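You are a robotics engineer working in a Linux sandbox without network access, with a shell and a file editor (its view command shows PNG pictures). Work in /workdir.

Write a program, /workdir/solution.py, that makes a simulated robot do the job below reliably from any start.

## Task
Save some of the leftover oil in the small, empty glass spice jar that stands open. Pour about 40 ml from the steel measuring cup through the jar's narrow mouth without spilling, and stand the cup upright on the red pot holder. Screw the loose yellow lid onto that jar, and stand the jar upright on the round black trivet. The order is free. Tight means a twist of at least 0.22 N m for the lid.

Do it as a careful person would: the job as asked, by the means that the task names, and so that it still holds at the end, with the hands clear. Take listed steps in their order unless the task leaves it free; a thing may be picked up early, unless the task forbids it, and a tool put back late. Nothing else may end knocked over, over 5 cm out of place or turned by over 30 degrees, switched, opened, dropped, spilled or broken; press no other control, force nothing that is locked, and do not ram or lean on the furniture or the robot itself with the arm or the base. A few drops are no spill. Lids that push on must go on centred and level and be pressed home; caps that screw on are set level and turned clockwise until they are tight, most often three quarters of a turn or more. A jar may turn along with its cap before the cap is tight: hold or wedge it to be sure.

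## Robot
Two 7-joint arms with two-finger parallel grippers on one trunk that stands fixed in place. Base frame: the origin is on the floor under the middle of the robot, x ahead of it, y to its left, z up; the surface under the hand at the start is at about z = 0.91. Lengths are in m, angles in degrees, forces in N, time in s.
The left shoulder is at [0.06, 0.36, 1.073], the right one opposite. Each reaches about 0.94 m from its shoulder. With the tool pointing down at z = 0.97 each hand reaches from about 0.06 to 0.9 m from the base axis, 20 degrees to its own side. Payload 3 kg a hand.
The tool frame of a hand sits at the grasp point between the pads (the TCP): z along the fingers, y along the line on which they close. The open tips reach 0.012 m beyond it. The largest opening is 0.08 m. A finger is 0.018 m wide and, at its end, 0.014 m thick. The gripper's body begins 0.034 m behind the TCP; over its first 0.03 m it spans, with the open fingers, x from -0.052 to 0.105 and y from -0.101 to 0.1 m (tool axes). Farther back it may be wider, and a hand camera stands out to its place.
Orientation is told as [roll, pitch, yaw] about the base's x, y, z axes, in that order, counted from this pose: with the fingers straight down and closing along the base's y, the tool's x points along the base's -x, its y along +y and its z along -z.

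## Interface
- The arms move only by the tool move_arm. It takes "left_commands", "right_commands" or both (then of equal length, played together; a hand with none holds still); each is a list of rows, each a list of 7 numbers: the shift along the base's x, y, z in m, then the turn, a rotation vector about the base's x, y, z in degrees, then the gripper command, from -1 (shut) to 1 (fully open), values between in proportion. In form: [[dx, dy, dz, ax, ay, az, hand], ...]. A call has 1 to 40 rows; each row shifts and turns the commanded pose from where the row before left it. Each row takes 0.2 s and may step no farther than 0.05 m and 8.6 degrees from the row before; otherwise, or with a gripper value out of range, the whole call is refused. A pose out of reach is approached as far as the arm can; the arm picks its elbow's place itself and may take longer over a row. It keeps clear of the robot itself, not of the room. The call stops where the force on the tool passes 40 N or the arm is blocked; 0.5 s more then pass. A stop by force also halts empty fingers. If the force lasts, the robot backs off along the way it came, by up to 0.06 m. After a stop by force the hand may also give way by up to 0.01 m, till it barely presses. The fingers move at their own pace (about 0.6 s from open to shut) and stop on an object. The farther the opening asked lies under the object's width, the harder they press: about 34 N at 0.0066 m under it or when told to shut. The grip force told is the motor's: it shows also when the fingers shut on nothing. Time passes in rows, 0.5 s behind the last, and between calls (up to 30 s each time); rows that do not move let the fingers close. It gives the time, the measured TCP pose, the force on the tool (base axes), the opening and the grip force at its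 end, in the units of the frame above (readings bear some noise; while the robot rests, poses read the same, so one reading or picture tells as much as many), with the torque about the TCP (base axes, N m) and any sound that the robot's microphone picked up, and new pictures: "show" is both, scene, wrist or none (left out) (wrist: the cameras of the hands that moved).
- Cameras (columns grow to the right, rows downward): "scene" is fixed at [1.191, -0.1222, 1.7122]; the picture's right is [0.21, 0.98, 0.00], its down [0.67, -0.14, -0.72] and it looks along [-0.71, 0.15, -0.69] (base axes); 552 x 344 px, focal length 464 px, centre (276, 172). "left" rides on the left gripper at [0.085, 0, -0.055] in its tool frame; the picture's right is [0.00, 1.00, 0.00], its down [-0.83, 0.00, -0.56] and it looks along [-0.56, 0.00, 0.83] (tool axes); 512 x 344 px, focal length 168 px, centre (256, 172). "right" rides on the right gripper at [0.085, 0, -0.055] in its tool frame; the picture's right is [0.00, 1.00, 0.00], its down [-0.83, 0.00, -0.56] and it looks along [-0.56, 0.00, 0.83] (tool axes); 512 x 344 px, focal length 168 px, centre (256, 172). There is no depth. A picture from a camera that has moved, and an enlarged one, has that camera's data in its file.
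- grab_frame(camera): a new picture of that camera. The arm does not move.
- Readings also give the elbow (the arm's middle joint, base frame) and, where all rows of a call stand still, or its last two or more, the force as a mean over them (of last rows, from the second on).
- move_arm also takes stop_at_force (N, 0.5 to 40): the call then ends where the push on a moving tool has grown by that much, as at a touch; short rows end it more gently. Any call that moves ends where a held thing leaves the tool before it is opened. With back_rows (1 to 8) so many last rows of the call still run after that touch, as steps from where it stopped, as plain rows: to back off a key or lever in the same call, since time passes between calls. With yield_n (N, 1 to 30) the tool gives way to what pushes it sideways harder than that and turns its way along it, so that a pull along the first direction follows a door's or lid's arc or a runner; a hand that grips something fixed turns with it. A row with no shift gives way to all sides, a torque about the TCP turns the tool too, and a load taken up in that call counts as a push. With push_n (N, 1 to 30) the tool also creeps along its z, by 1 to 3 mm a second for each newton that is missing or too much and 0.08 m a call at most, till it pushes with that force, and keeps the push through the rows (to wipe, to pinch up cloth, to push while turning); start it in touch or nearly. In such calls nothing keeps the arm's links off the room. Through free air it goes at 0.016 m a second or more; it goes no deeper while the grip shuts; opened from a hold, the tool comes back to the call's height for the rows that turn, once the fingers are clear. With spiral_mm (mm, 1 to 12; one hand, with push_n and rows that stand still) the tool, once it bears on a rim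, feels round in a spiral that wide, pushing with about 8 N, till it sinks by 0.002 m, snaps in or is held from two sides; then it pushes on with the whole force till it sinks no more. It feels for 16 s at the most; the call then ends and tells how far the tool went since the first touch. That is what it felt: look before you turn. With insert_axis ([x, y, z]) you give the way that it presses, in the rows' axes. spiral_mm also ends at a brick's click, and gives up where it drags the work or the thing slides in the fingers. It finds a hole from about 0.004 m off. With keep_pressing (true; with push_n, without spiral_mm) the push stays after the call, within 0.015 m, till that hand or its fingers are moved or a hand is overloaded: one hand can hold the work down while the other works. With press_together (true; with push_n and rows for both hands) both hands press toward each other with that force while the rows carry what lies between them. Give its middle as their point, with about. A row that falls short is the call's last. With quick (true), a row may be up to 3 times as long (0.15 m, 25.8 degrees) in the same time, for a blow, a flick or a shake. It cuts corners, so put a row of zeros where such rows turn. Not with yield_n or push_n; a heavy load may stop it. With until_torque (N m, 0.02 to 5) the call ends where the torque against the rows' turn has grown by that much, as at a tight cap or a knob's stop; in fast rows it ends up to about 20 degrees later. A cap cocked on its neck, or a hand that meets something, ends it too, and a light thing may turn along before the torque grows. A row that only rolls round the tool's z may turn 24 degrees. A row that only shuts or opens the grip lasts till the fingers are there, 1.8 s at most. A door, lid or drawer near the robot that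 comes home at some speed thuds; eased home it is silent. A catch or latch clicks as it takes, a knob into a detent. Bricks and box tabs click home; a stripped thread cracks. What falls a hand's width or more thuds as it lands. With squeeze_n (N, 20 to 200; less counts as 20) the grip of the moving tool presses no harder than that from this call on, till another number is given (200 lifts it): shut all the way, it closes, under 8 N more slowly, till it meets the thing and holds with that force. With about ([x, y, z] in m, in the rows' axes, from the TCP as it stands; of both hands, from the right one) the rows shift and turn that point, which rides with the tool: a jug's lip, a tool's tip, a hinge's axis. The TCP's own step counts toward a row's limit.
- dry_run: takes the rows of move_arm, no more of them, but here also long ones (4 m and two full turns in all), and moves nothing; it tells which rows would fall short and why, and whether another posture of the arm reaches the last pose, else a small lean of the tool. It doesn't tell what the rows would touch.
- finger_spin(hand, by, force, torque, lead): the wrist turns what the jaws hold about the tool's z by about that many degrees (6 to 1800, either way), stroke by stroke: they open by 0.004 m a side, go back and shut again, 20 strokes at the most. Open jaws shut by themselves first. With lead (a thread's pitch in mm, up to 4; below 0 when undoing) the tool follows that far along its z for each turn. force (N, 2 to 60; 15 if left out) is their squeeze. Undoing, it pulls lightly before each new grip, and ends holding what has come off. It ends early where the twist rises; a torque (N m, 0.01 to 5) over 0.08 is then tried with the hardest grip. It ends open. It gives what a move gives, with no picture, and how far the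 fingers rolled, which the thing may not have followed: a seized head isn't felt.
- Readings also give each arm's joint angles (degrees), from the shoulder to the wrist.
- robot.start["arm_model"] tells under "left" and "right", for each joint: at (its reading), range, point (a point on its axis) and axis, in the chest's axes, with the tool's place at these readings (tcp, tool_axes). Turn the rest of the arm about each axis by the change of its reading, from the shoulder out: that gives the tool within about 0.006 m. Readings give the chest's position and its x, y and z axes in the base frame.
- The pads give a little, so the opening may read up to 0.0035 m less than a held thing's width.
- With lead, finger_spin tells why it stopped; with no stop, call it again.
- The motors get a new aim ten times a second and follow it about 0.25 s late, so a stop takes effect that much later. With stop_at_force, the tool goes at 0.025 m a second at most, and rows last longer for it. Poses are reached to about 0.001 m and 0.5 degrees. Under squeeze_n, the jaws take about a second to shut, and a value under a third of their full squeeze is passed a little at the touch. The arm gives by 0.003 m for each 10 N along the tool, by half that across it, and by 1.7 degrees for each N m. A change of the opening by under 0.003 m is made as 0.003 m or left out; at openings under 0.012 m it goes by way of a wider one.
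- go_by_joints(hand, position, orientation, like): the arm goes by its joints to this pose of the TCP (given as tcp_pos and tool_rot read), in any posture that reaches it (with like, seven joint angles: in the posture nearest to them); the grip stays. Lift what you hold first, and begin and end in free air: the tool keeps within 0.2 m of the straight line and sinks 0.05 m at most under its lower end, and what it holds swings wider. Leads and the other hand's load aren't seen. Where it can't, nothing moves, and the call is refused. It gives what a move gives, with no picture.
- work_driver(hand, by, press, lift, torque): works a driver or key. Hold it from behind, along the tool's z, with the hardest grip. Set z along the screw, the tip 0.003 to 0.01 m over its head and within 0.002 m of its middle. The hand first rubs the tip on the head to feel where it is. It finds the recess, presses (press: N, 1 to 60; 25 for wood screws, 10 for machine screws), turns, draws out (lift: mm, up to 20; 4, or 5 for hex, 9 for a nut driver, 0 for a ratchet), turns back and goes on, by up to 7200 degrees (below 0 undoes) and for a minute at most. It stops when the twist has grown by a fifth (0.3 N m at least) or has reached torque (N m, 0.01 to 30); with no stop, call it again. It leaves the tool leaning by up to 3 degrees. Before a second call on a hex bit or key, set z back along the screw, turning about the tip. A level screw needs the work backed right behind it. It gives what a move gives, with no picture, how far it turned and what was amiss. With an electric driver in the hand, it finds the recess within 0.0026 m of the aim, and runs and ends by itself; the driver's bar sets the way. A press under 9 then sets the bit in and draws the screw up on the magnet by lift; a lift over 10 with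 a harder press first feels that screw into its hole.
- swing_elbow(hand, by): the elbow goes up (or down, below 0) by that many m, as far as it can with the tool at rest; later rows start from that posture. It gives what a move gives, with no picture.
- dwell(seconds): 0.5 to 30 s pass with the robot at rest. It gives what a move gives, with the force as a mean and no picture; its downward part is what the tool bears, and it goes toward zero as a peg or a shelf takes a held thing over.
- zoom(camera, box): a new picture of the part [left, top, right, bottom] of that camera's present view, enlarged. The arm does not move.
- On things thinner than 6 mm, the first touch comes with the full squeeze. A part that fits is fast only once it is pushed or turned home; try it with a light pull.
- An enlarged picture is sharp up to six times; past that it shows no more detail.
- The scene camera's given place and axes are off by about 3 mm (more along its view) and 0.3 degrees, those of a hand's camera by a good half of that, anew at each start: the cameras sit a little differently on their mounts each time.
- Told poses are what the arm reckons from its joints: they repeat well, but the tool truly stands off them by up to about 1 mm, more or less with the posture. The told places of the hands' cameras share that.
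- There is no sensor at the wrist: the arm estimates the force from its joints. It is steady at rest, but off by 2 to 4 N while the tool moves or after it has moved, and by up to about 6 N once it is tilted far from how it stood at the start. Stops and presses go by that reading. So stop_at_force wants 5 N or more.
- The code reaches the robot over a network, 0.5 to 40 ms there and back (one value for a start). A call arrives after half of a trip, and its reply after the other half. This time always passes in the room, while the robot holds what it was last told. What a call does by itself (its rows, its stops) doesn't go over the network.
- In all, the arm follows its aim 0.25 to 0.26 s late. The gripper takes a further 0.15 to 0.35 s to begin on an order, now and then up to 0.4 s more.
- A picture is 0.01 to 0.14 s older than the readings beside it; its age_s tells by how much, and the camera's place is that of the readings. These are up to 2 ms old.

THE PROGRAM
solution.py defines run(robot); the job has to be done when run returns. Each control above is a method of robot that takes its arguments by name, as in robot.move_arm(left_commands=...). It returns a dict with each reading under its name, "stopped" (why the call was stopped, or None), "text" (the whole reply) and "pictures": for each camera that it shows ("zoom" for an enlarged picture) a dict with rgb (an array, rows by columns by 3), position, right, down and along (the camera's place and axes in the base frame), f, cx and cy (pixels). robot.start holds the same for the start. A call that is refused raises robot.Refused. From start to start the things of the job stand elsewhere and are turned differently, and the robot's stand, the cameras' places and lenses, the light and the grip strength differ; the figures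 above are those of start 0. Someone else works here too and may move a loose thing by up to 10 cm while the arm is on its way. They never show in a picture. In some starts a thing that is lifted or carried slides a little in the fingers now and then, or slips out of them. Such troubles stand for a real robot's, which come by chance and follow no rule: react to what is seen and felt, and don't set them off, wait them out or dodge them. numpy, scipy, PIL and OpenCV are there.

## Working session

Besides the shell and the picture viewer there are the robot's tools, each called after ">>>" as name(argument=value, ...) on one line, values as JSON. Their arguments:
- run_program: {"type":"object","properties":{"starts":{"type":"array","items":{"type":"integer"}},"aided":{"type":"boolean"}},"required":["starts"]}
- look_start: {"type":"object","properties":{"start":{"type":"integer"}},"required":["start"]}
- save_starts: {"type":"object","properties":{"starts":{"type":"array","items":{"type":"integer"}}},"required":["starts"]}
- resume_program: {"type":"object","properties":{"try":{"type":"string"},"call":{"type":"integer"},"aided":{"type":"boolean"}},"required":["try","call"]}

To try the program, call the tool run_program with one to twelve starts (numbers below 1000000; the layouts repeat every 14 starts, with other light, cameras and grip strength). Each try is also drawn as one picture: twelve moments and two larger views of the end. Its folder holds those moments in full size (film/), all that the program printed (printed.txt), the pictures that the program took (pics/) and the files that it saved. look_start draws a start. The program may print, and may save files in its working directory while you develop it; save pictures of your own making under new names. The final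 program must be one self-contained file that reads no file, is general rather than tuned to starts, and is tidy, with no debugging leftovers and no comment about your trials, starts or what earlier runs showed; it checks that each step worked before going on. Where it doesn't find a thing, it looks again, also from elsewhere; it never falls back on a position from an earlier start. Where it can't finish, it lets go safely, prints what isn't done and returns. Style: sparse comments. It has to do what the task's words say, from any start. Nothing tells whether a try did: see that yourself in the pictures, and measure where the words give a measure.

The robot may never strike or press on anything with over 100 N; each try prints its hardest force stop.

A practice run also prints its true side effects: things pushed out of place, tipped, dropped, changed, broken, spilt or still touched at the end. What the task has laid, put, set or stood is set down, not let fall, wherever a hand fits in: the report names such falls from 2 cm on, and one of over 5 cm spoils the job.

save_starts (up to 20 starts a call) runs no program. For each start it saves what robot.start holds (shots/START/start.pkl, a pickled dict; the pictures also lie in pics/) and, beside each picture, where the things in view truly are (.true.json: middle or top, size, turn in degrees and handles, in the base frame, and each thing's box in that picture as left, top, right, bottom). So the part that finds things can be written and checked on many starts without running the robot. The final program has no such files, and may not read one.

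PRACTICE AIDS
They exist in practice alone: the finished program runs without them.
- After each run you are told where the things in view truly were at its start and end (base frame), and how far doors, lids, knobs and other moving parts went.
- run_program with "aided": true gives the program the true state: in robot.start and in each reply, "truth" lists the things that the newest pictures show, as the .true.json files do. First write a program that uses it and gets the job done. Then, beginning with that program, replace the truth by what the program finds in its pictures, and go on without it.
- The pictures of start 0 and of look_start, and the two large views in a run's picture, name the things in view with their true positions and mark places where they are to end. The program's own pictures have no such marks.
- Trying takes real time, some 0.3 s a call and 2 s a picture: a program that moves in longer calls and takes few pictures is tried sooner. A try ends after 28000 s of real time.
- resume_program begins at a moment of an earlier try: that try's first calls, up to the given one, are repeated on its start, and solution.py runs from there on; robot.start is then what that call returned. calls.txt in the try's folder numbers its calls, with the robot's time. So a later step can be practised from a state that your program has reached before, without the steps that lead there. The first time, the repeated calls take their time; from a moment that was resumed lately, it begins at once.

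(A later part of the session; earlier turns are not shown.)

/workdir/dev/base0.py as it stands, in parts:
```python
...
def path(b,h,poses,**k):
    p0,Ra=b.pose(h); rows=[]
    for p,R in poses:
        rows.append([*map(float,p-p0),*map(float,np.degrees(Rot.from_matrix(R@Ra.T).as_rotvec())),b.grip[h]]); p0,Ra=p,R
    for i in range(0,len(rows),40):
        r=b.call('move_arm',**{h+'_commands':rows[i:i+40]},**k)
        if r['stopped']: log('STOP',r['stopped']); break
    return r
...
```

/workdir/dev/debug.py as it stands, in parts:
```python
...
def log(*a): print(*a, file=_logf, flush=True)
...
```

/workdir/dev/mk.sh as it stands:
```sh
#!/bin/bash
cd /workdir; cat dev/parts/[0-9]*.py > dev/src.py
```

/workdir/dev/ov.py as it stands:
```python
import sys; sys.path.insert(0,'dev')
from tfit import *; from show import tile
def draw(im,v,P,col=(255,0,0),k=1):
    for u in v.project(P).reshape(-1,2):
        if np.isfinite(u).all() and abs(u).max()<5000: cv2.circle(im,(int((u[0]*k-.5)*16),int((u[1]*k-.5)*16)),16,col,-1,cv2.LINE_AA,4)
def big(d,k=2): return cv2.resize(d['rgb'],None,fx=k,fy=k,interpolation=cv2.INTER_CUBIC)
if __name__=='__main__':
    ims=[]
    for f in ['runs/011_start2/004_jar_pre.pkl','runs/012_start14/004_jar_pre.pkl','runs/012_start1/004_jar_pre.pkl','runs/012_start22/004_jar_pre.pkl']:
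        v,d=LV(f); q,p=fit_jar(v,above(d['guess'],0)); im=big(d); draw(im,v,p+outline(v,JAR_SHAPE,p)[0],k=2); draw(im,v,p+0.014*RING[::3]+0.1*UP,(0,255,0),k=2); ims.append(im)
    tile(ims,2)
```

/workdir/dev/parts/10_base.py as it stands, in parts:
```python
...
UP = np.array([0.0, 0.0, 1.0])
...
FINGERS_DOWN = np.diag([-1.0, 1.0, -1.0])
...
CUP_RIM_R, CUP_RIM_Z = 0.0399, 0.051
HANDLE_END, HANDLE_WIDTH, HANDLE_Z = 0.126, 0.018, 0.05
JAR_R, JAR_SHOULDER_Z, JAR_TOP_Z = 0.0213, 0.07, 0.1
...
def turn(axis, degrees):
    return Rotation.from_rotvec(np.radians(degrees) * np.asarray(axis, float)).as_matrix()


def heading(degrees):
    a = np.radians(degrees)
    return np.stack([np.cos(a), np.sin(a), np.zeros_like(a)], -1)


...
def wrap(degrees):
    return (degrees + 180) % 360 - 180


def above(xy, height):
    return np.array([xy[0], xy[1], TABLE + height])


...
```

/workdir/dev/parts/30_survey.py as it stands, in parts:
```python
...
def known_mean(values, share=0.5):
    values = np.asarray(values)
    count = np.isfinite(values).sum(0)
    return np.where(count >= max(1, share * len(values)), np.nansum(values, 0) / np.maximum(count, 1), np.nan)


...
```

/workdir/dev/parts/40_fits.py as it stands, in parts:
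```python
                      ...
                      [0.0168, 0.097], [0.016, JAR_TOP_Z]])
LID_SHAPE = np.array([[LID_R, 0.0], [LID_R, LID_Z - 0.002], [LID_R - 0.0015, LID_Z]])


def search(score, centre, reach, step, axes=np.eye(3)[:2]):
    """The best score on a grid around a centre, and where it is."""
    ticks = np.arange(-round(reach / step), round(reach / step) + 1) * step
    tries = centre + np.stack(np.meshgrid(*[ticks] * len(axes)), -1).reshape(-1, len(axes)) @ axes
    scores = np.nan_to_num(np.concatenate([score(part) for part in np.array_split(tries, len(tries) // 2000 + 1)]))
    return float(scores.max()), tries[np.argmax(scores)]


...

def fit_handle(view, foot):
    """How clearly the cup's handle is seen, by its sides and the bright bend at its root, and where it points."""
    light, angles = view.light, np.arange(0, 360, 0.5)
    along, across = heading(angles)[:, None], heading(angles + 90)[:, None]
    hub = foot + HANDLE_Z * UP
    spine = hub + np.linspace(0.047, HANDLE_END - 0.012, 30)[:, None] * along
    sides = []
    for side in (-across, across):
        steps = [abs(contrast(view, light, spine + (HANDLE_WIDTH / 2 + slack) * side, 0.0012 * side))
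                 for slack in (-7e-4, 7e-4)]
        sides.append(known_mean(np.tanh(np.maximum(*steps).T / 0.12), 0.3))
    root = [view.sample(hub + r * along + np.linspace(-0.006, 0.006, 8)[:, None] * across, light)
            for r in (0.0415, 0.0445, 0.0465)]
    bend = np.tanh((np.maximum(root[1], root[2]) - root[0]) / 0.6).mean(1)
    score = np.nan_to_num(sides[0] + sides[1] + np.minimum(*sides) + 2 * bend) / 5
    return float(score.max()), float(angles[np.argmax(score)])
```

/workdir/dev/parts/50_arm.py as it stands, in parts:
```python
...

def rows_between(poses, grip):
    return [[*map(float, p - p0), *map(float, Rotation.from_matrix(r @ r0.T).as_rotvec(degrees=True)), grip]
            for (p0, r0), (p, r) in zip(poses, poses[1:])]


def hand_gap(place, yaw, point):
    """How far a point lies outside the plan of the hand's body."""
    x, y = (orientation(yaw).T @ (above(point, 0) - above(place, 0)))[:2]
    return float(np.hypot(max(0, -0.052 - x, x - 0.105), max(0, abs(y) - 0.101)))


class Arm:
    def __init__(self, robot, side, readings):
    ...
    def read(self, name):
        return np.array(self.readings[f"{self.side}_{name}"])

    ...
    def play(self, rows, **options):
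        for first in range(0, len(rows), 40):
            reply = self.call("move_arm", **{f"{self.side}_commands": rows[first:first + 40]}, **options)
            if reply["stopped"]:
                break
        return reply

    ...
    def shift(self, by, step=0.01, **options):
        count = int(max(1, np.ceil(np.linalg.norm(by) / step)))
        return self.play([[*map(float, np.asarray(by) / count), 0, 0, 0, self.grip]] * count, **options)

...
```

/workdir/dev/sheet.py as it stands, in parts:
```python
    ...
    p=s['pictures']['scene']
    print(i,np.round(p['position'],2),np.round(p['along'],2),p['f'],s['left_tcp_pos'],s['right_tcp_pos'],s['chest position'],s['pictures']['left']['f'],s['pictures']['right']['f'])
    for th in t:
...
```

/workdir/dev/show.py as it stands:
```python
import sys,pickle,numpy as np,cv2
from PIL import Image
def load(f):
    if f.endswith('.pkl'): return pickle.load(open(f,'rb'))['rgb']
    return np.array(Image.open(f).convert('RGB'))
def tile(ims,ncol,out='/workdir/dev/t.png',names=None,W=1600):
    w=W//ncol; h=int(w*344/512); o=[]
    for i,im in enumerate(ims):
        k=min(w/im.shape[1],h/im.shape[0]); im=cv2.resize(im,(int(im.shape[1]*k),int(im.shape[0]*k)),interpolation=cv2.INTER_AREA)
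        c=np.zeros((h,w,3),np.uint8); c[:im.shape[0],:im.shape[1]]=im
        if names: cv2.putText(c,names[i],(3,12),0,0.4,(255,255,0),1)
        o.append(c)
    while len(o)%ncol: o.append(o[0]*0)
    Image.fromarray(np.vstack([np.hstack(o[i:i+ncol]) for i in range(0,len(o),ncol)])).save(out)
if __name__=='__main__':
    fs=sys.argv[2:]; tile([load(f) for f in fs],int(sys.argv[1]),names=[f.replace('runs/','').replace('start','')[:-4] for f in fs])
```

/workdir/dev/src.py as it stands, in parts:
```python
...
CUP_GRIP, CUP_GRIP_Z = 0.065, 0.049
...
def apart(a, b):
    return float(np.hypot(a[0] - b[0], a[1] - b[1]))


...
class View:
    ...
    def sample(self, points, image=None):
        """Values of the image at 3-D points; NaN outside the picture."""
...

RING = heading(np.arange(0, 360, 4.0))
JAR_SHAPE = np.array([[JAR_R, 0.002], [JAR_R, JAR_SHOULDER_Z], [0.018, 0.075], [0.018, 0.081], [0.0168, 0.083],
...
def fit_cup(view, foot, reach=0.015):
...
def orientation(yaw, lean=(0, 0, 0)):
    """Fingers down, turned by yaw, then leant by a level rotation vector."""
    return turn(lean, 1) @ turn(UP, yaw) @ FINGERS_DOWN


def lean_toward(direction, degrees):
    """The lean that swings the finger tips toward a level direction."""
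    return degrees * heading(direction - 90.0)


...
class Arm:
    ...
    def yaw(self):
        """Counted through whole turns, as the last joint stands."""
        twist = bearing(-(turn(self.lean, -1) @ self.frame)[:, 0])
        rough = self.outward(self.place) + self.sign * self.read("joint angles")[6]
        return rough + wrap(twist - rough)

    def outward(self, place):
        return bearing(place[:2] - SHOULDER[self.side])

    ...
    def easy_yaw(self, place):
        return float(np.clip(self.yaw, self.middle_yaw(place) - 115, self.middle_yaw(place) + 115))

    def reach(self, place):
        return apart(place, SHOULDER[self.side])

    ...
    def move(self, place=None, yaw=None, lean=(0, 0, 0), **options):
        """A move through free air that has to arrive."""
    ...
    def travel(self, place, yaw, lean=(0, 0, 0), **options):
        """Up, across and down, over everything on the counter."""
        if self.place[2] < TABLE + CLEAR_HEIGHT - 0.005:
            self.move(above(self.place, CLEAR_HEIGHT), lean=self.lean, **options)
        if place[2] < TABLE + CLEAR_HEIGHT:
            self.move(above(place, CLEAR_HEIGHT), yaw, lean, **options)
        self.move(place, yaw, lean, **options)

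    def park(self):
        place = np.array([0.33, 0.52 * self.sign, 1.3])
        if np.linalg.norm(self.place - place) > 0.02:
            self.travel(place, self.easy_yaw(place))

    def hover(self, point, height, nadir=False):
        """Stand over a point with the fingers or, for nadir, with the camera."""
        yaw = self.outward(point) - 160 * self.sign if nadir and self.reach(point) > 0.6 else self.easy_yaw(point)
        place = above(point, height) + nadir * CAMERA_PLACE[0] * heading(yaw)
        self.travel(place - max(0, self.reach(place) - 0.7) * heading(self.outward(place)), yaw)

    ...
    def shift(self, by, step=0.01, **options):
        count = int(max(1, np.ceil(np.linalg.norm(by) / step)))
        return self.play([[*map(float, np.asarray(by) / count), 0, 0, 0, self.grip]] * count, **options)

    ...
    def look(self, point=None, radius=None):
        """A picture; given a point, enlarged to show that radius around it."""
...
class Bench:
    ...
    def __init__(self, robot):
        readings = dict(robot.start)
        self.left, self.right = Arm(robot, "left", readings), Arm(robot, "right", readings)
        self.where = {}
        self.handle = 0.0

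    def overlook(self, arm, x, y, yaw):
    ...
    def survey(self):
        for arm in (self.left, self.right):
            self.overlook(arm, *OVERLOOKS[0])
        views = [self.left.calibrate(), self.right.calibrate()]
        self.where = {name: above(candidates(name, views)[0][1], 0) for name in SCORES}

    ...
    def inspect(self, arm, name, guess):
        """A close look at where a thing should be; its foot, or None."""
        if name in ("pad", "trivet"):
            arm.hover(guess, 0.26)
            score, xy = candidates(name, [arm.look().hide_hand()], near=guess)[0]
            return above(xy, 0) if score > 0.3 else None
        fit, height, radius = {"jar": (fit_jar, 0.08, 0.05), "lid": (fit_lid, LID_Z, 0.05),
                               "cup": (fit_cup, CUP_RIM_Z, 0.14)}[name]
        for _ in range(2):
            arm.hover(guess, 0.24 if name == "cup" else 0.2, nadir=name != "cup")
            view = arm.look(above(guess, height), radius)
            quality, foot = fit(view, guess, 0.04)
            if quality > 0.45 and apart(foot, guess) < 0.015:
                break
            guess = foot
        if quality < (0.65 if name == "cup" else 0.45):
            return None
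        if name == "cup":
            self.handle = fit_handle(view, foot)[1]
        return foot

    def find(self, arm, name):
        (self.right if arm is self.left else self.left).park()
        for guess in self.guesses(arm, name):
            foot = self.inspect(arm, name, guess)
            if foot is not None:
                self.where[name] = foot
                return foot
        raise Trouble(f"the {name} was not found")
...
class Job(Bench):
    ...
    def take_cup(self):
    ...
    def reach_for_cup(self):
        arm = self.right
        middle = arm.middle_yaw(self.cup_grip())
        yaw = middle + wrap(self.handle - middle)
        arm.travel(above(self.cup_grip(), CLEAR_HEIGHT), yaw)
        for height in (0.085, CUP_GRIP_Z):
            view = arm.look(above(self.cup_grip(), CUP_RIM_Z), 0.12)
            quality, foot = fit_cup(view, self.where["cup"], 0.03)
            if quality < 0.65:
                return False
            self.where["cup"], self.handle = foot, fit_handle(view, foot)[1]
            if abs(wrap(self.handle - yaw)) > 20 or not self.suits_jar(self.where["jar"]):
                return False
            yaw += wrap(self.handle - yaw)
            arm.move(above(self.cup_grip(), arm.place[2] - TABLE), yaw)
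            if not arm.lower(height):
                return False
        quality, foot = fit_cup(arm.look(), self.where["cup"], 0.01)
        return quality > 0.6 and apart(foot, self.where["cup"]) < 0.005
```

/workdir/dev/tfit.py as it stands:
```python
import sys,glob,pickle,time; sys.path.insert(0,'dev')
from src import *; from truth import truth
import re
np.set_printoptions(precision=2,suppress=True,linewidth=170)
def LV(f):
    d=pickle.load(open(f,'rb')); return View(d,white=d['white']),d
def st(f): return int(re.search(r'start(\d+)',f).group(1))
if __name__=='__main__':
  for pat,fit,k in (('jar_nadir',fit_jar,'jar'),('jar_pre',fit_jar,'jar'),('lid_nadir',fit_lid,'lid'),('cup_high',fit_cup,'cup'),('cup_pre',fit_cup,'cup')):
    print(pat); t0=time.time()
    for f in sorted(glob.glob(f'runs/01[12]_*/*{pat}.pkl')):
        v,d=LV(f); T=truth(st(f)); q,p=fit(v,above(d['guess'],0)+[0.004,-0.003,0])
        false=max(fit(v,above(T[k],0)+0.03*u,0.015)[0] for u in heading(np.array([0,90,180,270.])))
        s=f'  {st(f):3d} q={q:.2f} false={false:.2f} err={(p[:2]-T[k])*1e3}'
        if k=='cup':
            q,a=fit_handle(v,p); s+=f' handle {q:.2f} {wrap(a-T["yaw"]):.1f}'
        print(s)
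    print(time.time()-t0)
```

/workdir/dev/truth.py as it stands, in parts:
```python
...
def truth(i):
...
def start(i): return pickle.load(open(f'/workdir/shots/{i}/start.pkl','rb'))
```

View /workdir/dev/t.png

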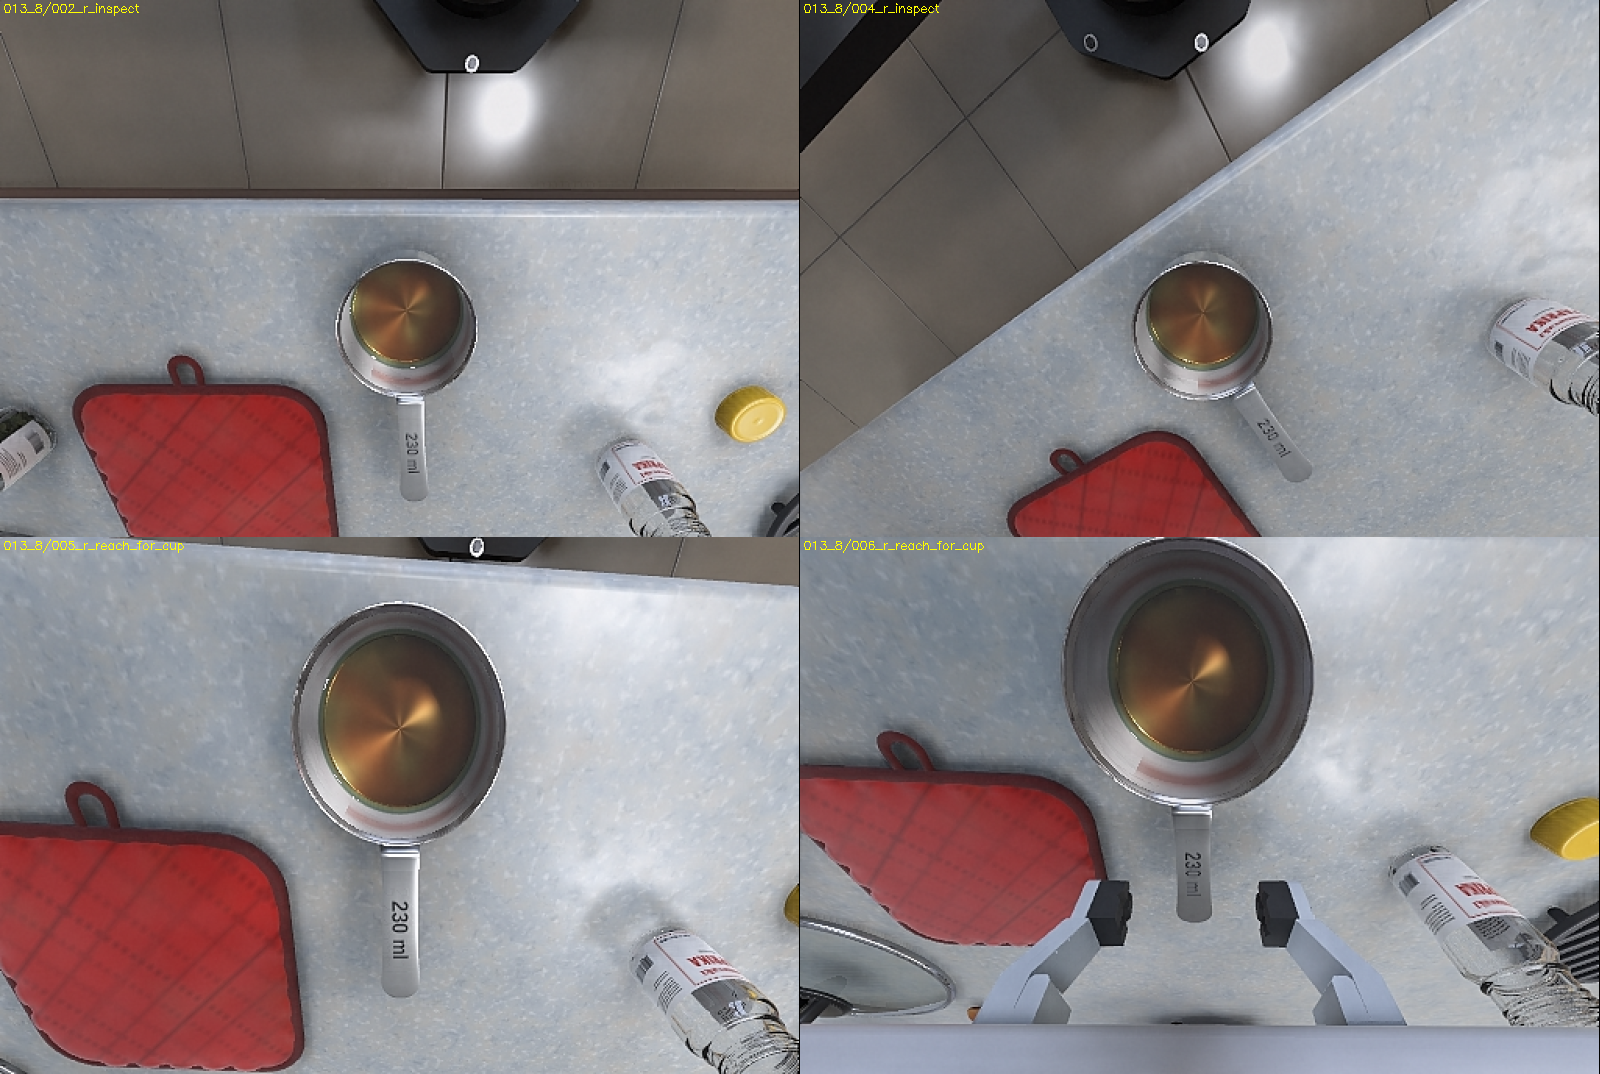

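```bash
cd /workdir; cat > dev/r.py <<'EOF'
import sys; sys.path.insert(0,'dev')
from ov import *
from PIL import Image
fs=sorted(glob.glob('runs/01[12]_*/*cup_high.pkl'))+sorted(glob.glob('runs/013_start8/00[2-6]*'))+sorted(glob.glob('runs/01[12]_*/*cup_pre.pkl'))[:9]
ims=[]
for f in fs:
    v,d=LV(f); T=truth(st(f)); q,p=fit_cup(v,above(T['cup'],0)); a=T['yaw']
    r=np.arange(.03,.135,.00027); t=np.arange(-.018,.018,.00027)
    im=np.uint8(np.clip(np.nan_to_num(v.sample(p+HANDLE_Z*UP+r[None,:,None]*heading(a)+t[:,None,None]*heading(a+90)))*150,0,255)).copy()
    for x in np.arange(.04,.135,.01):
        for y in(-.009,.009): cv2.circle(im,(int((x-.03)/.00027),int((y+.018)/.00027)),1,(255,0,0),-1)
    cv2.putText(im,f[9:-4],(2,10),0,.35,(255,255,0)); ims.append(im)
Image.fromarray(np.vstack([np.hstack(ims[i:i+4]) for i in range(0,28,4)])).save('dev/t.png')
EOF
python3 dev/r.py
```

```text
(no output)
```

View /workdir/dev/t.png

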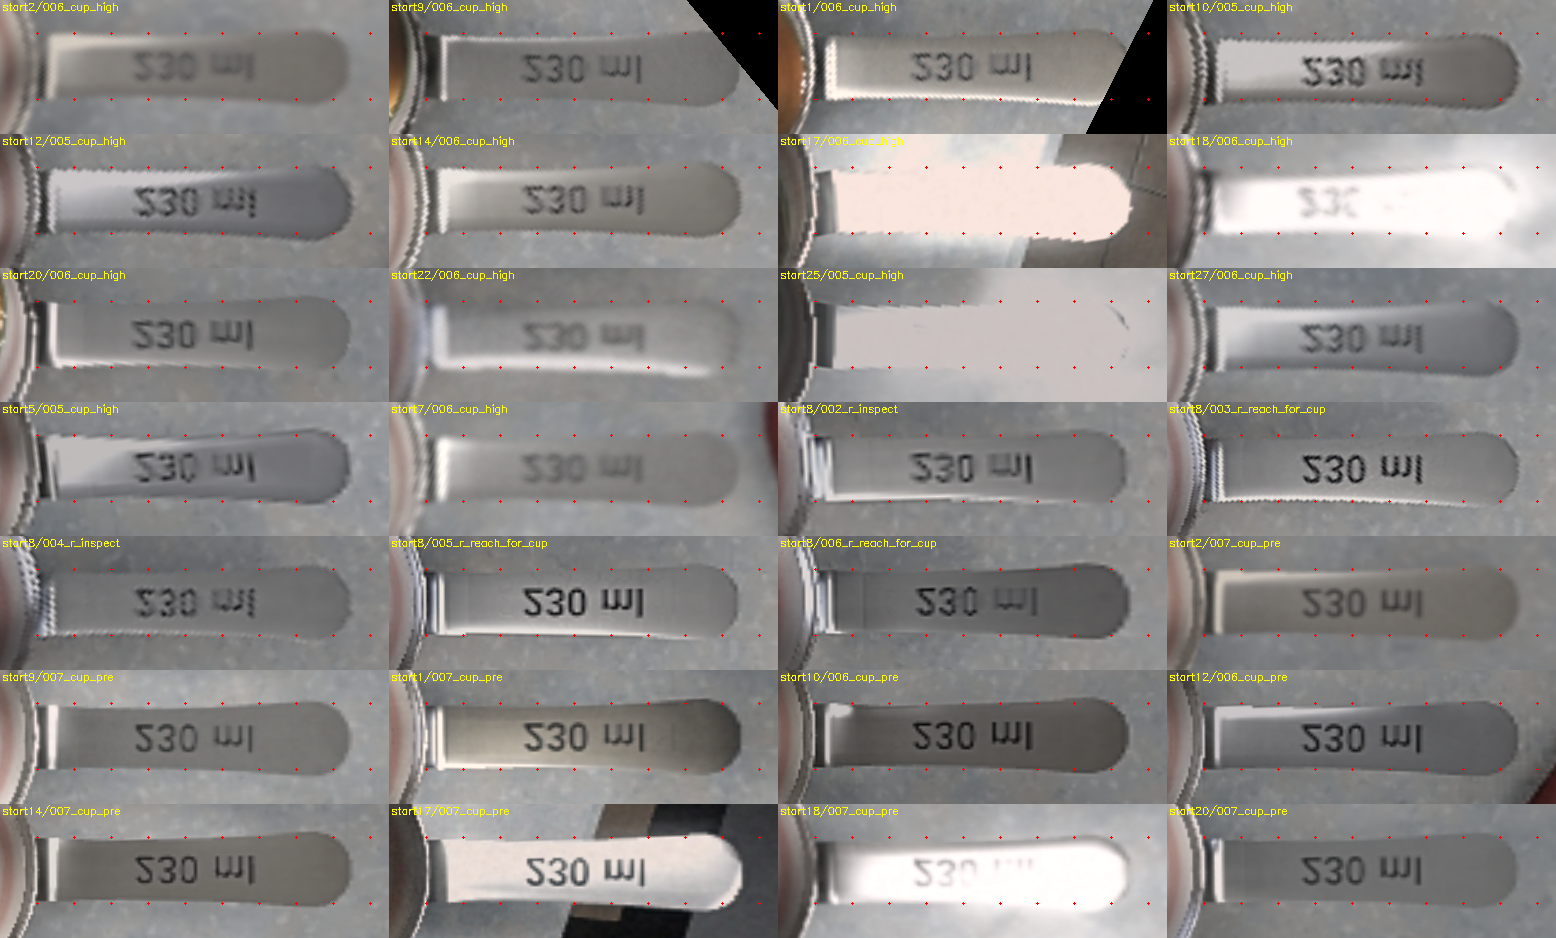

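```bash
cd /workdir; python3 - <<'EOF'
p='dev/parts/40_fits.py'; s=open(p).read()
i=s.index('def fit_handle')
s=s[:i]+'''def fit_handle(view, foot):
    """How clearly the cup's handle is seen, by its sides, its root and its print, and where it points."""
    angles, light = np.arange(0, 360, 0.5), view.light

    def patch(lengths, widths):
        lengths, widths = np.broadcast_arrays(lengths, widths)
        points = np.multiply.outer(lengths, heading(angles)) + np.multiply.outer(widths, heading(angles + 90))
        return view.sample(foot + HANDLE_Z * UP + points, light)

    lengths = np.linspace(0.047, 0.116, 36).reshape(9, 4)
    half = np.interp(lengths, *HANDLE_SHAPE.T)
    sides = []
    for s in (-1, 1):
        steps = np.diff([patch(lengths, s * (half + out)).mean(1) for out in (-0.0016, 0, 0.0016)], axis=0)
        sides.append(known_mean(np.tanh(abs(steps).sum(0) / 0.15), 0.3))
    rings = np.arange(0.0415, 0.048, 0.001)[:, None]
    bend, *beside = (np.ptp(patch(rings, off + np.linspace(-0.005, 0.005, 6)).mean(1), axis=0) for off in (0, -0.015, 0.015))
    letters, *blank = (abs(np.diff(patch(np.arange(a, b, 0.0015)[:, None], [-0.002, 0, 0.002]), axis=0)).mean((0, 1))
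                       for a, b in ((0.067, 0.098), (0.052, 0.064), (0.102, 0.114)))
    cues = [*sides, np.minimum(*sides), np.tanh((bend - np.minimum(*beside)) / 0.3),
            np.tanh(np.maximum(letters - np.fmax(*blank), 0) / 0.04)]
    score = np.nan_to_num(cues).mean(0)
    return float(score.max()), float(angles[np.argmax(score)])
'''
s=s.replace('''

def search(''','''HANDLE_SHAPE = np.array([[0.045, 0.008], [0.075, 0.0084], [0.095, 0.0094], [0.112, 0.0103], [0.117, 0.0095]])


def search(''',1).replace("LID_Z]])\n\nHANDLE","LID_Z]])\nHANDLE")
open(p,'w').write(s)
p='dev/parts/50_arm.py'; s=open(p).read()
i=s.index('def rows_between'); j=s.index('def hand_gap')
s=s[:i]+'''def rows_between(poses, grip):
    """Rows through poses; the robot takes them to 0.1 mm and 0.01 degrees, so remainders are carried on."""
    (place, frame), rows = poses[0], []
    for next_place, next_frame in poses[1:]:
        step = np.round(next_place - place, 4)
        swing = np.round(Rotation.from_matrix(next_frame @ frame.T).as_rotvec(degrees=True), 2)
        place, frame = place + step, turn(swing, 1) @ frame
        rows.append([*step.tolist(), *swing.tolist(), grip])
    return rows


'''+s[j:]
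s=s.replace('''        return self.play([[*map(float, np.asarray(by) / count), 0, 0, 0, self.grip]] * count, **options)''','''        poses = [(place, FINGERS_DOWN) for place in np.linspace(np.zeros(3), by, count + 1)]
        return self.play(rows_between(poses, self.grip), **options)''')
open(p,'w').write(s)
p='dev/parts/10_base.py'; s=open(p).read()
s=s.replace("HANDLE_END, HANDLE_WIDTH, HANDLE_Z = 0.126, 0.018, 0.05","HANDLE_WIDTH, HANDLE_Z = 0.017, 0.05")
open(p,'w').write(s)
EOF
bash dev/mk.sh; cat > dev/thandle.py <<'EOF'
import sys; sys.path.insert(0,'dev')
from ov import *
for f in sorted(glob.glob('runs/01[12]_*/*cup_high.pkl'))+sorted(glob.glob('runs/01[12]_*/*cup_pre.pkl'))+sorted(glob.glob('runs/013_start8/00[2-6]*'))+sorted(glob.glob('runs/013_start[05]/*r_[ri][en]*')):
    v,d=LV(f); T=truth(st(f)); q,p=fit_cup(v,above(T['cup'],0)); a=T['yaw']
    cap={}
    def prof(frame,event,arg):
        if event=='return' and frame.f_code.co_name=='fit_handle': cap.update(frame.f_locals)
    sys.setprofile(prof); q,b=fit_handle(v,p); sys.setprofile(None)
    print(st(f),f'{q:.2f} {wrap(b-a):.1f} false {cap["score"][abs(wrap(cap["angles"]-a))>8].max():.2f}',end=' | ')
EOF
python3 dev/thandle.py; python3 dev/show.py 3 runs/013_start0/04[4-9]*.pkl runs/013_start0/050*.pkl runs/013_start5/*nadir.pkl
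```

```text
2 0.83 0.5 false 0.37 | 9 0.83 0.5 false 0.60 | 1 0.88 0.5 false 0.47 | 10 0.96 1.0 false 0.45 | 12 0.92 1.0 false 0.44 | 14 0.88 -0.5 false 0.46 | 17 0.64 16.5 false 0.64 | 18 0.77 0.5 false 0.59 | 20 0.78 0.5 false 0.74 | 22 0.76 1.5 false 0.60 | 25 0.44 1.0 false 0.41 | 27 0.93 0.5 false 0.70 | 5 0.94 0.0 false 0.43 | 7 0.72 0.0 false 0.47 | 2 0.87 0.5 false 0.37 | 9 0.97 0.5 false 0.56 | 1 0.93 -0.5 false 0.37 | 10 0.95 -0.5 false 0.43 | 12 0.96 0.5 false 0.42 | 14 0.98 0.0 false 0.42 | 17 0.98 -0.5 false 0.59 | 18 0.78 1.0 false 0.44 | 20 0.87 -0.5 false 0.49 | 22 0.77 1.0 false 0.49 | 25 0.78 0.0 false 0.44 | 27 0.93 0.5 false 0.70 | 5 0.91 0.0 false 0.44 | 7 0.93 0.0 false 0.53 | 8 0.81 -0.5 false 0.53 | 8 0.81 0.5 false 0.51 | 8 0.77 -0.5 false 0.52 | 8 0.81 0.5 false 0.51 | 8 0.88 -0.5 false 0.55 | 0 0.81 0.0 false 0.47 | 0 0.88 0.0 false 0.46 | 0 0.93 0.0 false 0.74 | 0 0.97 0.0 false 0.64 | 5 0.92 -1.0 false 0.44 | 5 0.90 -0.5 false 0.44 | 5 0.95 0.0 false 0.46 | 5 0.96 0.0 false 0.73 | 
```

View /workdir/dev/t.png

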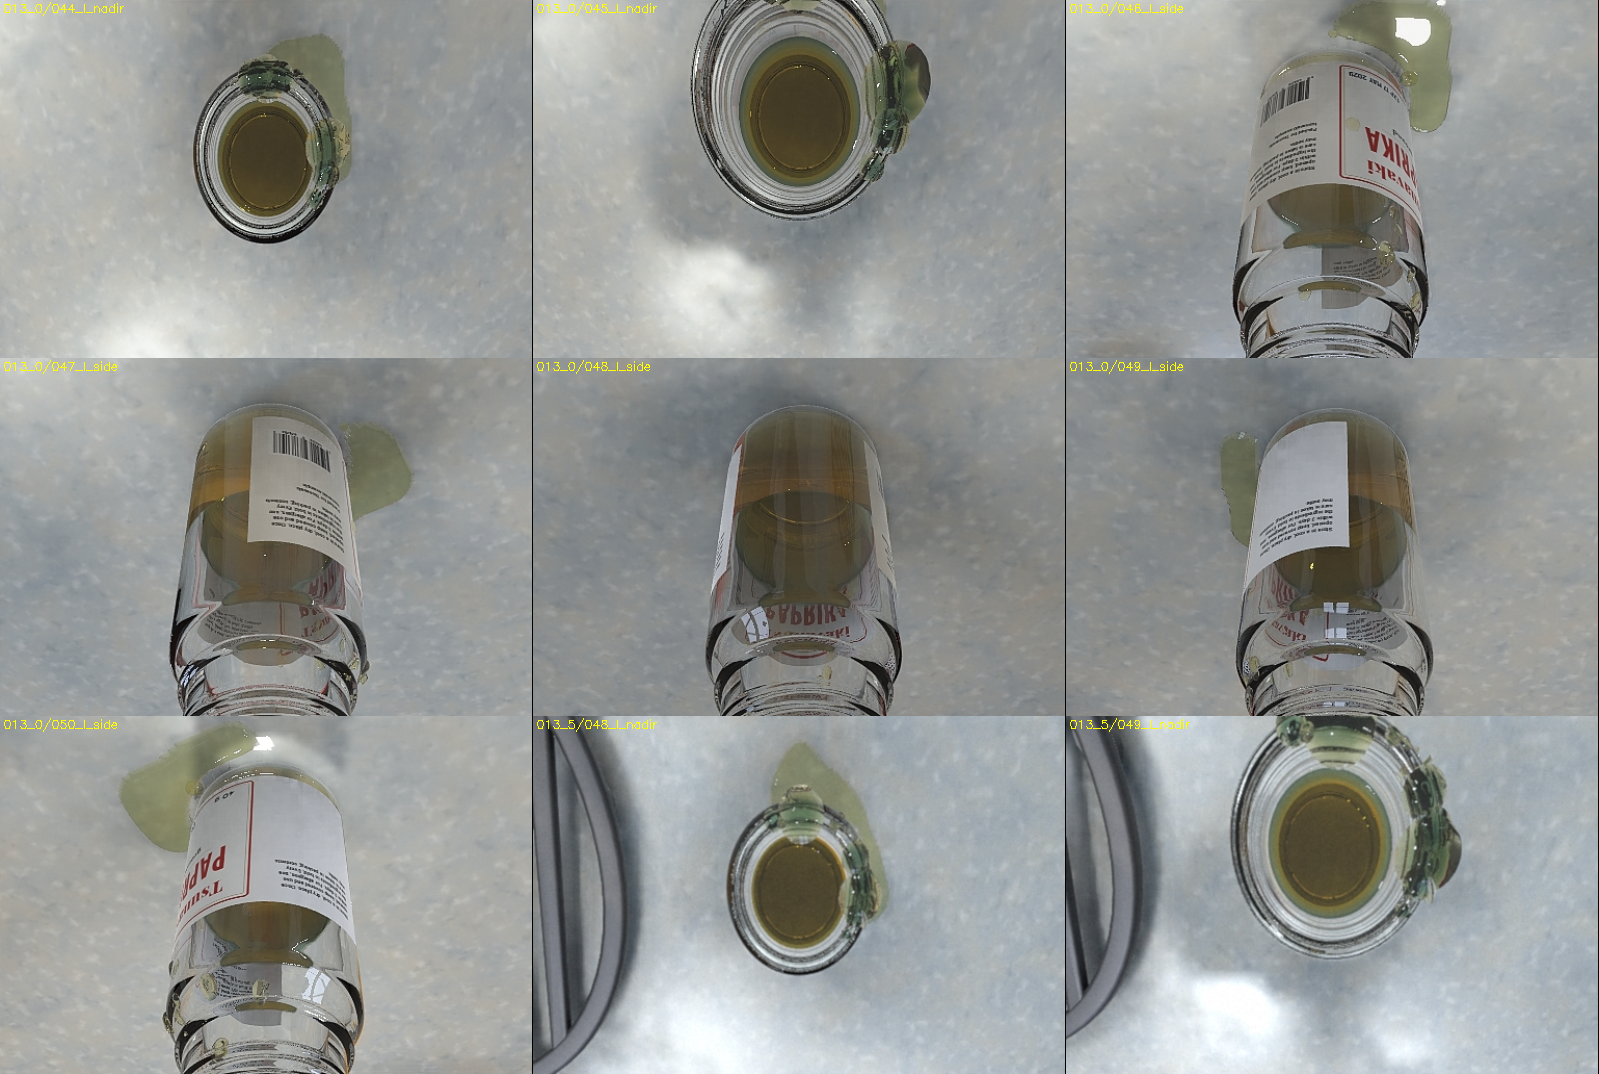

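```bash
cd /workdir; python3 - <<'EOF'
p='dev/parts/40_fits.py'; s=open(p).read()
s=s.replace('''def fit_handle(view, foot):
    """How clearly the cup's handle is seen, by its sides, its root and its print, and where it points."""
    angles, light = np.arange(0, 360, 0.5), view.light
''','''def handle_scores(view, foot):
    """For each bearing from the cup, how well the handle's sides, root and print are seen there."""
    light = view.light
''').replace("heading(angles)","heading(BEARINGS)").replace("heading(angles + 90)","heading(BEARINGS + 90)")
s=s.replace('''    score = np.nan_to_num(cues).mean(0)
    return float(score.max()), float(angles[np.argmax(score)])
''','''    return np.nan_to_num(cues).mean(0)
''').replace("RING = heading","BEARINGS = np.arange(0, 360, 0.5)\nRING = heading")
open(p,'w').write(s)
p='dev/parts/60_bench.py'; s=open(p).read()
s=s.replace('''        self.handle = 0.0
''','''        self.handle_votes = np.zeros(len(BEARINGS))

    @property
    def handle(self):
        return float(BEARINGS[np.argmax(self.handle_votes)])

    def note_cup(self, view, foot):
        """Glare can hide the handle in one view, so views count together while the cup stays put."""
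        kept = 0.7 if apart(foot, self.where["cup"]) < 0.004 else 0
        self.handle_votes = kept * self.handle_votes + handle_scores(view, foot)
        self.where["cup"] = foot
''').replace("self.handle = fit_handle(view, foot)[1]","self.note_cup(view, foot)")
open(p,'w').write(s)
p='dev/parts/70_job.py'; s=open(p).read()
s=s.replace('''self.where["cup"], self.handle = foot, fit_handle(view, foot)[1]''','self.note_cup(view, foot)')
open(p,'w').write(s)
EOF
cat > dev/p_pour.py <<'EOF'
def run(robot):
    j=Job(robot); j.survey(); log(j.where); j.find(j.left,'jar'); j.take_cup()
    a=j.right; Lh=j.left; jar=j.where['jar']
    def shut(): a.look()
    shut(); a.shift(0.01*UP,step=0.003); a.look()
    al=a.outward(jar); yaw=al-30 if a.reach(jar)<0.69 else al+180; far=yaw+90
    lip=np.array([CUP_GRIP,-0.039,-0.001])
    def pp(phi):
        ln=lean_toward(far,phi); hh=min(0.065,0.005+0.014/np.tan(np.radians(max(phi,1))))
        return above(jar,0.1+hh)+0.003*heading(far)-orientation(yaw,ln)@lip,yaw,ln
    phi=[0]
    def tilt(to,st):
        P=[pp(x) for x in np.linspace(phi[0],to,int(np.ceil(abs(to-phi[0])/st))+1)]; phi[0]=to
        a.play(rows_between([(p,orientation(y,l)) for p,y,l in P],a.grip))
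        log('tilt',to,np.linalg.norm(a.lean),(a.place-pp(to)[0])*1e3,a.read('joint angles')); v=a.look()
    def rest(): robot.dwell(seconds=4); a.look()
    def nadir():
        Lh.hover(jar,0.2,True); Lh.look(above(jar,0.06),0.045)
        for h in(0.125,0.105,0.085): Lh.move(above(Lh.place,h)); Lh.look(above(jar,0.05),0.03)
        Lh.park()
    first=42
    for end in (56,64,73):
        a.travel(*pp(0),step=0.012,swing=3.5); a.look()
        for to in((15,25,32,38,42) if first==42 else (30,42,first)): tilt(to,1.5)
        for to in np.linspace(first,end,4)[1:]: tilt(to,0.1 if robot.start['right_tcp_pos'][0]*1e4%2<1 else 0.1)
        rest()
        for to in(end-4,end-10,0): tilt(to,1.0)
        a.travel(np.array([0.5,-0.27,1.08]),a.easy_yaw(np.array([0.5,-0.27,1.08])),step=0.012,swing=3.5)
        nadir(); first=end-3
EOF
bash dev/mk.sh; cat dev/src.py dev/debug.py dev/p_pour.py > solution.py
```

```text
(no output)
```

>>> run_program(starts=[0,8,18], aided=true)

```text
start 0: the program ran to its end; ended at 292 s after 141 calls; force stops 0; side effects: measuring cup is still touched; picture: runs/014_start0/film.png
truly, at the start (base frame, m): measuring cup middle [0.466, -0.008, 0.936], turned -79.0 degrees; paprika jar middle [0.683, 0.045, 0.96], turned 35.0 degrees; pot holder middle [0.484, -0.272, 0.916], turned -13.0 degrees; trivet top [0.718, 0.281, 0.928], turned 23.0 degrees; lid middle [0.52, 0.12, 0.919], turned 90.0 degrees; lid middle [0.54, -0.43, 1.004], turned 90.0 degrees; trivet middle [0.718, 0.281, 0.919], turned 23.0 degrees; oregano jar middle [0.54, -0.43, 0.96], turned 90.0 degrees
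truly, at the end (base frame, m): measuring cup middle [0.522, -0.273, 1.056], turned 172.0 degrees; paprika jar middle [0.683, 0.045, 0.96], turned 35.0 degrees; pot holder middle [0.484, -0.272, 0.916], turned -13.0 degrees; trivet top [0.718, 0.281, 0.928], turned 23.0 degrees; lid middle [0.54, -0.43, 1.004], turned 90.0 degrees; oregano jar middle [0.54, -0.43, 0.96], turned 90.0 degrees; glass lid middle [0.765, -0.52, 0.949], turned 115.0 degrees; lid middle [0.52, 0.12, 0.919], turned 90.0 degrees
truly, parts that move: heat dial turns from 0 (shut) to 180 (open) degrees: 0 at the start, 0 to 0 on the way, 0 at the end

start 8: the program ran to its end; ended at 283 s after 139 calls; force stops 0; side effects: measuring cup is still touched; picture: runs/014_start8/film.png
truly, at the start (base frame, m): measuring cup middle [0.487, -0.132, 0.936], turned 3.0 degrees; paprika jar middle [0.564, 0.04, 0.96], turned -96.0 degrees; pot holder middle [0.58, -0.29, 0.916], turned 90.0 degrees; trivet top [0.623, 0.274, 0.928], turned 152.0 degrees; lid middle [0.54, -0.43, 1.004], turned 90.0 degrees; oregano jar middle [0.54, -0.43, 0.96], turned 90.0 degrees; lid middle [0.52, 0.12, 0.919], turned 90.0 degrees; trivet middle [0.623, 0.274, 0.919], turned 152.0 degrees
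truly, at the end (base frame, m): measuring cup middle [0.479, -0.273, 1.053], turned 9.0 degrees; paprika jar middle [0.564, 0.04, 0.96], turned -96.0 degrees; pot holder middle [0.58, -0.29, 0.916], turned 90.0 degrees; trivet top [0.623, 0.274, 0.928], turned 152.0 degrees; lid middle [0.54, -0.43, 1.004], turned 90.0 degrees; oregano jar middle [0.54, -0.43, 0.96], turned 90.0 degrees; salt shaker middle [0.53, -0.57, 0.954], turned 90.0 degrees; pepper mill middle [0.48, -0.65, 1.0], turned 90.0 degrees; glass lid middle [0.765, -0.52, 0.949], turned 115.0 degrees; lid middle [0.52, 0.12, 0.919], turned 90.0 degrees
truly, parts that move: heat dial turns from 0 (shut) to 180 (open) degrees: 0 at the start, 0 to 0 on the way, 0 at the end

start 18: the program ran to its end; ended at 284 s after 139 calls; force stops 0; side effects: measuring cup is still touched; picture: runs/014_start18/film.png
truly, at the start (base frame, m): measuring cup middle [0.442, 0.011, 0.936], turned 46.0 degrees; paprika jar middle [0.57, 0.062, 0.96], turned 164.0 degrees; pot holder middle [0.53, -0.24, 0.916], turned 90.0 degrees; trivet top [0.563, 0.347, 0.928], turned -110.0 degrees; trivet middle [0.563, 0.347, 0.919], turned -110.0 degrees; lid middle [0.49, -0.38, 1.004], turned 90.0 degrees
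truly, at the end (base frame, m): measuring cup middle [0.491, -0.272, 1.056], turned 10.0 degrees; paprika jar middle [0.57, 0.062, 0.96], turned 164.0 degrees; pot holder middle [0.53, -0.24, 0.916], turned 90.0 degrees; trivet top [0.563, 0.347, 0.928], turned -110.0 degrees; lid middle [0.49, -0.38, 1.004], turned 90.0 degrees; oregano jar middle [0.49, -0.38, 0.96], turned 90.0 degrees; salt shaker middle [0.48, -0.52, 0.954], turned 90.0 degrees; glass lid middle [0.715, -0.47, 0.949], turned 115.0 degrees; heat dial middle [0.906, -0.176, 0.978], turned to 0.0 degrees (shut 0.0, open 180.0)
truly, parts that move: heat dial turns from 0 (shut) to 180 (open) degrees: 0 at the start, 0 to 0 on the way, 0 at the end
```

```bash
cd /workdir; grep -E "^tilt|!!" runs/014_start8/log.txt | cut -c1-120 | head -30; python3 dev/show.py 4 runs/014_start0/*nadir.pkl $(ls runs/014_start8/*nadir.pkl | tail -4); cp dev/t.png dev/t2.png; python3 dev/show.py 4 $(ls runs/014_start8/*_r_{tilt,rest}.pkl | sort| sed -n '4,9p;16,19p;26,29p') $(ls runs/014_start18/*_r_{tilt,rest}.pkl | sort| sed -n '7p;27p')
```

```text
tilt 15 15.001302674899083 [-0.7182  0.1911  0.0233] [17.3 28.9 23.8 82.4  2.1 63.5 28.6]
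tilt 25 24.70075891189139 [-0.8384 -0.5715  0.8011] [11.7 27.5 27.4 89.7 12.  54.8 20.8]
tilt 32 31.99999999999999 [-0.6592  0.0695  0.4765] [ 7.5 27.2 30.8 93.5 19.9 50.1 14. ]
tilt 38 38.00100525022336 [-0.7934  1.0003  0.458 ] [ 3.8 27.4 33.8 95.5 26.8 48.   8.2]
tilt 42 41.60039316041096 [-1.0447  0.3779  0.8985] [ 1.4 27.4 35.8 97.  31.2 46.7  4.3]
tilt 46.666666666666664 46.201338948020535 [-0.9649 -0.085   0.8104] [-1.5 27.9 38.2 98.2 36.5 46.1 -0.6]
tilt 51.333333333333336 51.10028165978955 [-0.8121  0.4324  0.2711] [-4.6 28.8 40.9 99.4 42.1 45.4 -6.1]
tilt 56.0 55.80094889043399 [-0.884   0.0147  0.7836] [ -7.5  29.7  43.3 100.2  47.2  45.7 -10.9]
tilt 52 52.10006793503902 [-0.2637  0.0773  0.3452] [-5.2 29.  41.4 99.5 43.2 45.4 -7.3]
tilt 46 45.70034063776158 [-0.5174 -0.1017  0.3208] [-1.1 27.9 37.8 98.1 36.  45.9 -0.2]
tilt 0 0.3162276215233868 [-0.9596  0.6328  0.3   ] [ 26.   33.9  18.5  71.2 -10.2  76.8  35.7]
tilt 30 29.600153616353584 [ 0.5403 -0.2943  0.4173] [ 8.  27.7 30.6 92.1 16.5 51.5 16.6]
tilt 42 41.70009794561164 [ 0.4553 -0.1221 -0.2015] [ 0.4 27.9 37.  97.  30.4 46.4  4.2]
tilt 53 52.79999999999998 [ 0.4578 -0.4992  0.0053] [-6.7 29.6 43.1 99.7 42.9 45.  -7.7]
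tilt 56.666666666666664 56.600057541596414 [ 0.161   0.2818 -0.2425] [ -9.   30.6  45.1 100.3  46.9  45.1 -11.5]
tilt 60.333333333333336 60.000050383290095 [ 0.1507 -0.3471  0.1324] [-11.2  31.4  46.9 101.   50.4  45.4 -15.3]
tilt 64.0 63.90004275138022 [0.1282 0.1057 0.5571] [-13.3  32.7  48.8 101.4  54.1  45.9 -19.1]
tilt 60 60.10045162191927 [-0.2205 -0.3389  0.4421] [-11.2  31.3  47.  101.1  50.7  45.2 -15.6]
tilt 54 53.800255476906095 [0.2783 0.0317 0.3645] [-7.2 29.8 43.5 99.9 44.2 44.9 -8.9]
tilt 0 0.2828424252775733 [ 0.0404 -0.2672  0.6   ] [ 25.5  34.   19.2  71.  -11.   77.   35.8]
tilt 30 30.000151149563337 [ 0.1403 -0.1943 -0.1827] [ 7.2 27.9 31.5 92.3 16.4 51.2 16.5]
tilt 42 41.80009760210922 [ 0.2553  0.0779 -0.0015] [-0.3 28.2 37.8 97.  29.9 46.2  4.4]
tilt 61 60.999999999999986 [ 0.093   0.5385 -0.2857] [-12.4  32.3  48.5 101.2  50.5  44.9 -15.8]
tilt 65.0 64.79999999999998 [-0.0617 -0.0941 -0.1517] [-14.7  33.6  50.4 101.7  54.1  45.5 -19.6]
tilt 69.0 68.70003402375946 [ 0.1711  0.457  -0.5254] [-16.7  35.2  52.  101.9  57.3  46.4 -23.1]
tilt 73.0 72.90010738653746 [ 0.1931  0.08   -0.3837] [-18.8  37.   53.8 102.4  60.6  47.3 -27.1]
tilt 69 69.00003349844421 [ 0.0711 -0.843  -0.3254] [-17.   35.2  52.2 102.2  57.7  46.4 -23.7]
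tilt 63 63.10000000000001 [ 0.1173 -0.989   0.1714] [-13.7  32.9  49.4 101.5  52.6  45.4 -18. ]
tilt 0 8.537736462515939e-07 [ 0.5404  0.1328 -0.3   ] [ 25.   34.   19.8  71.4 -11.2  76.5  35.7]
```

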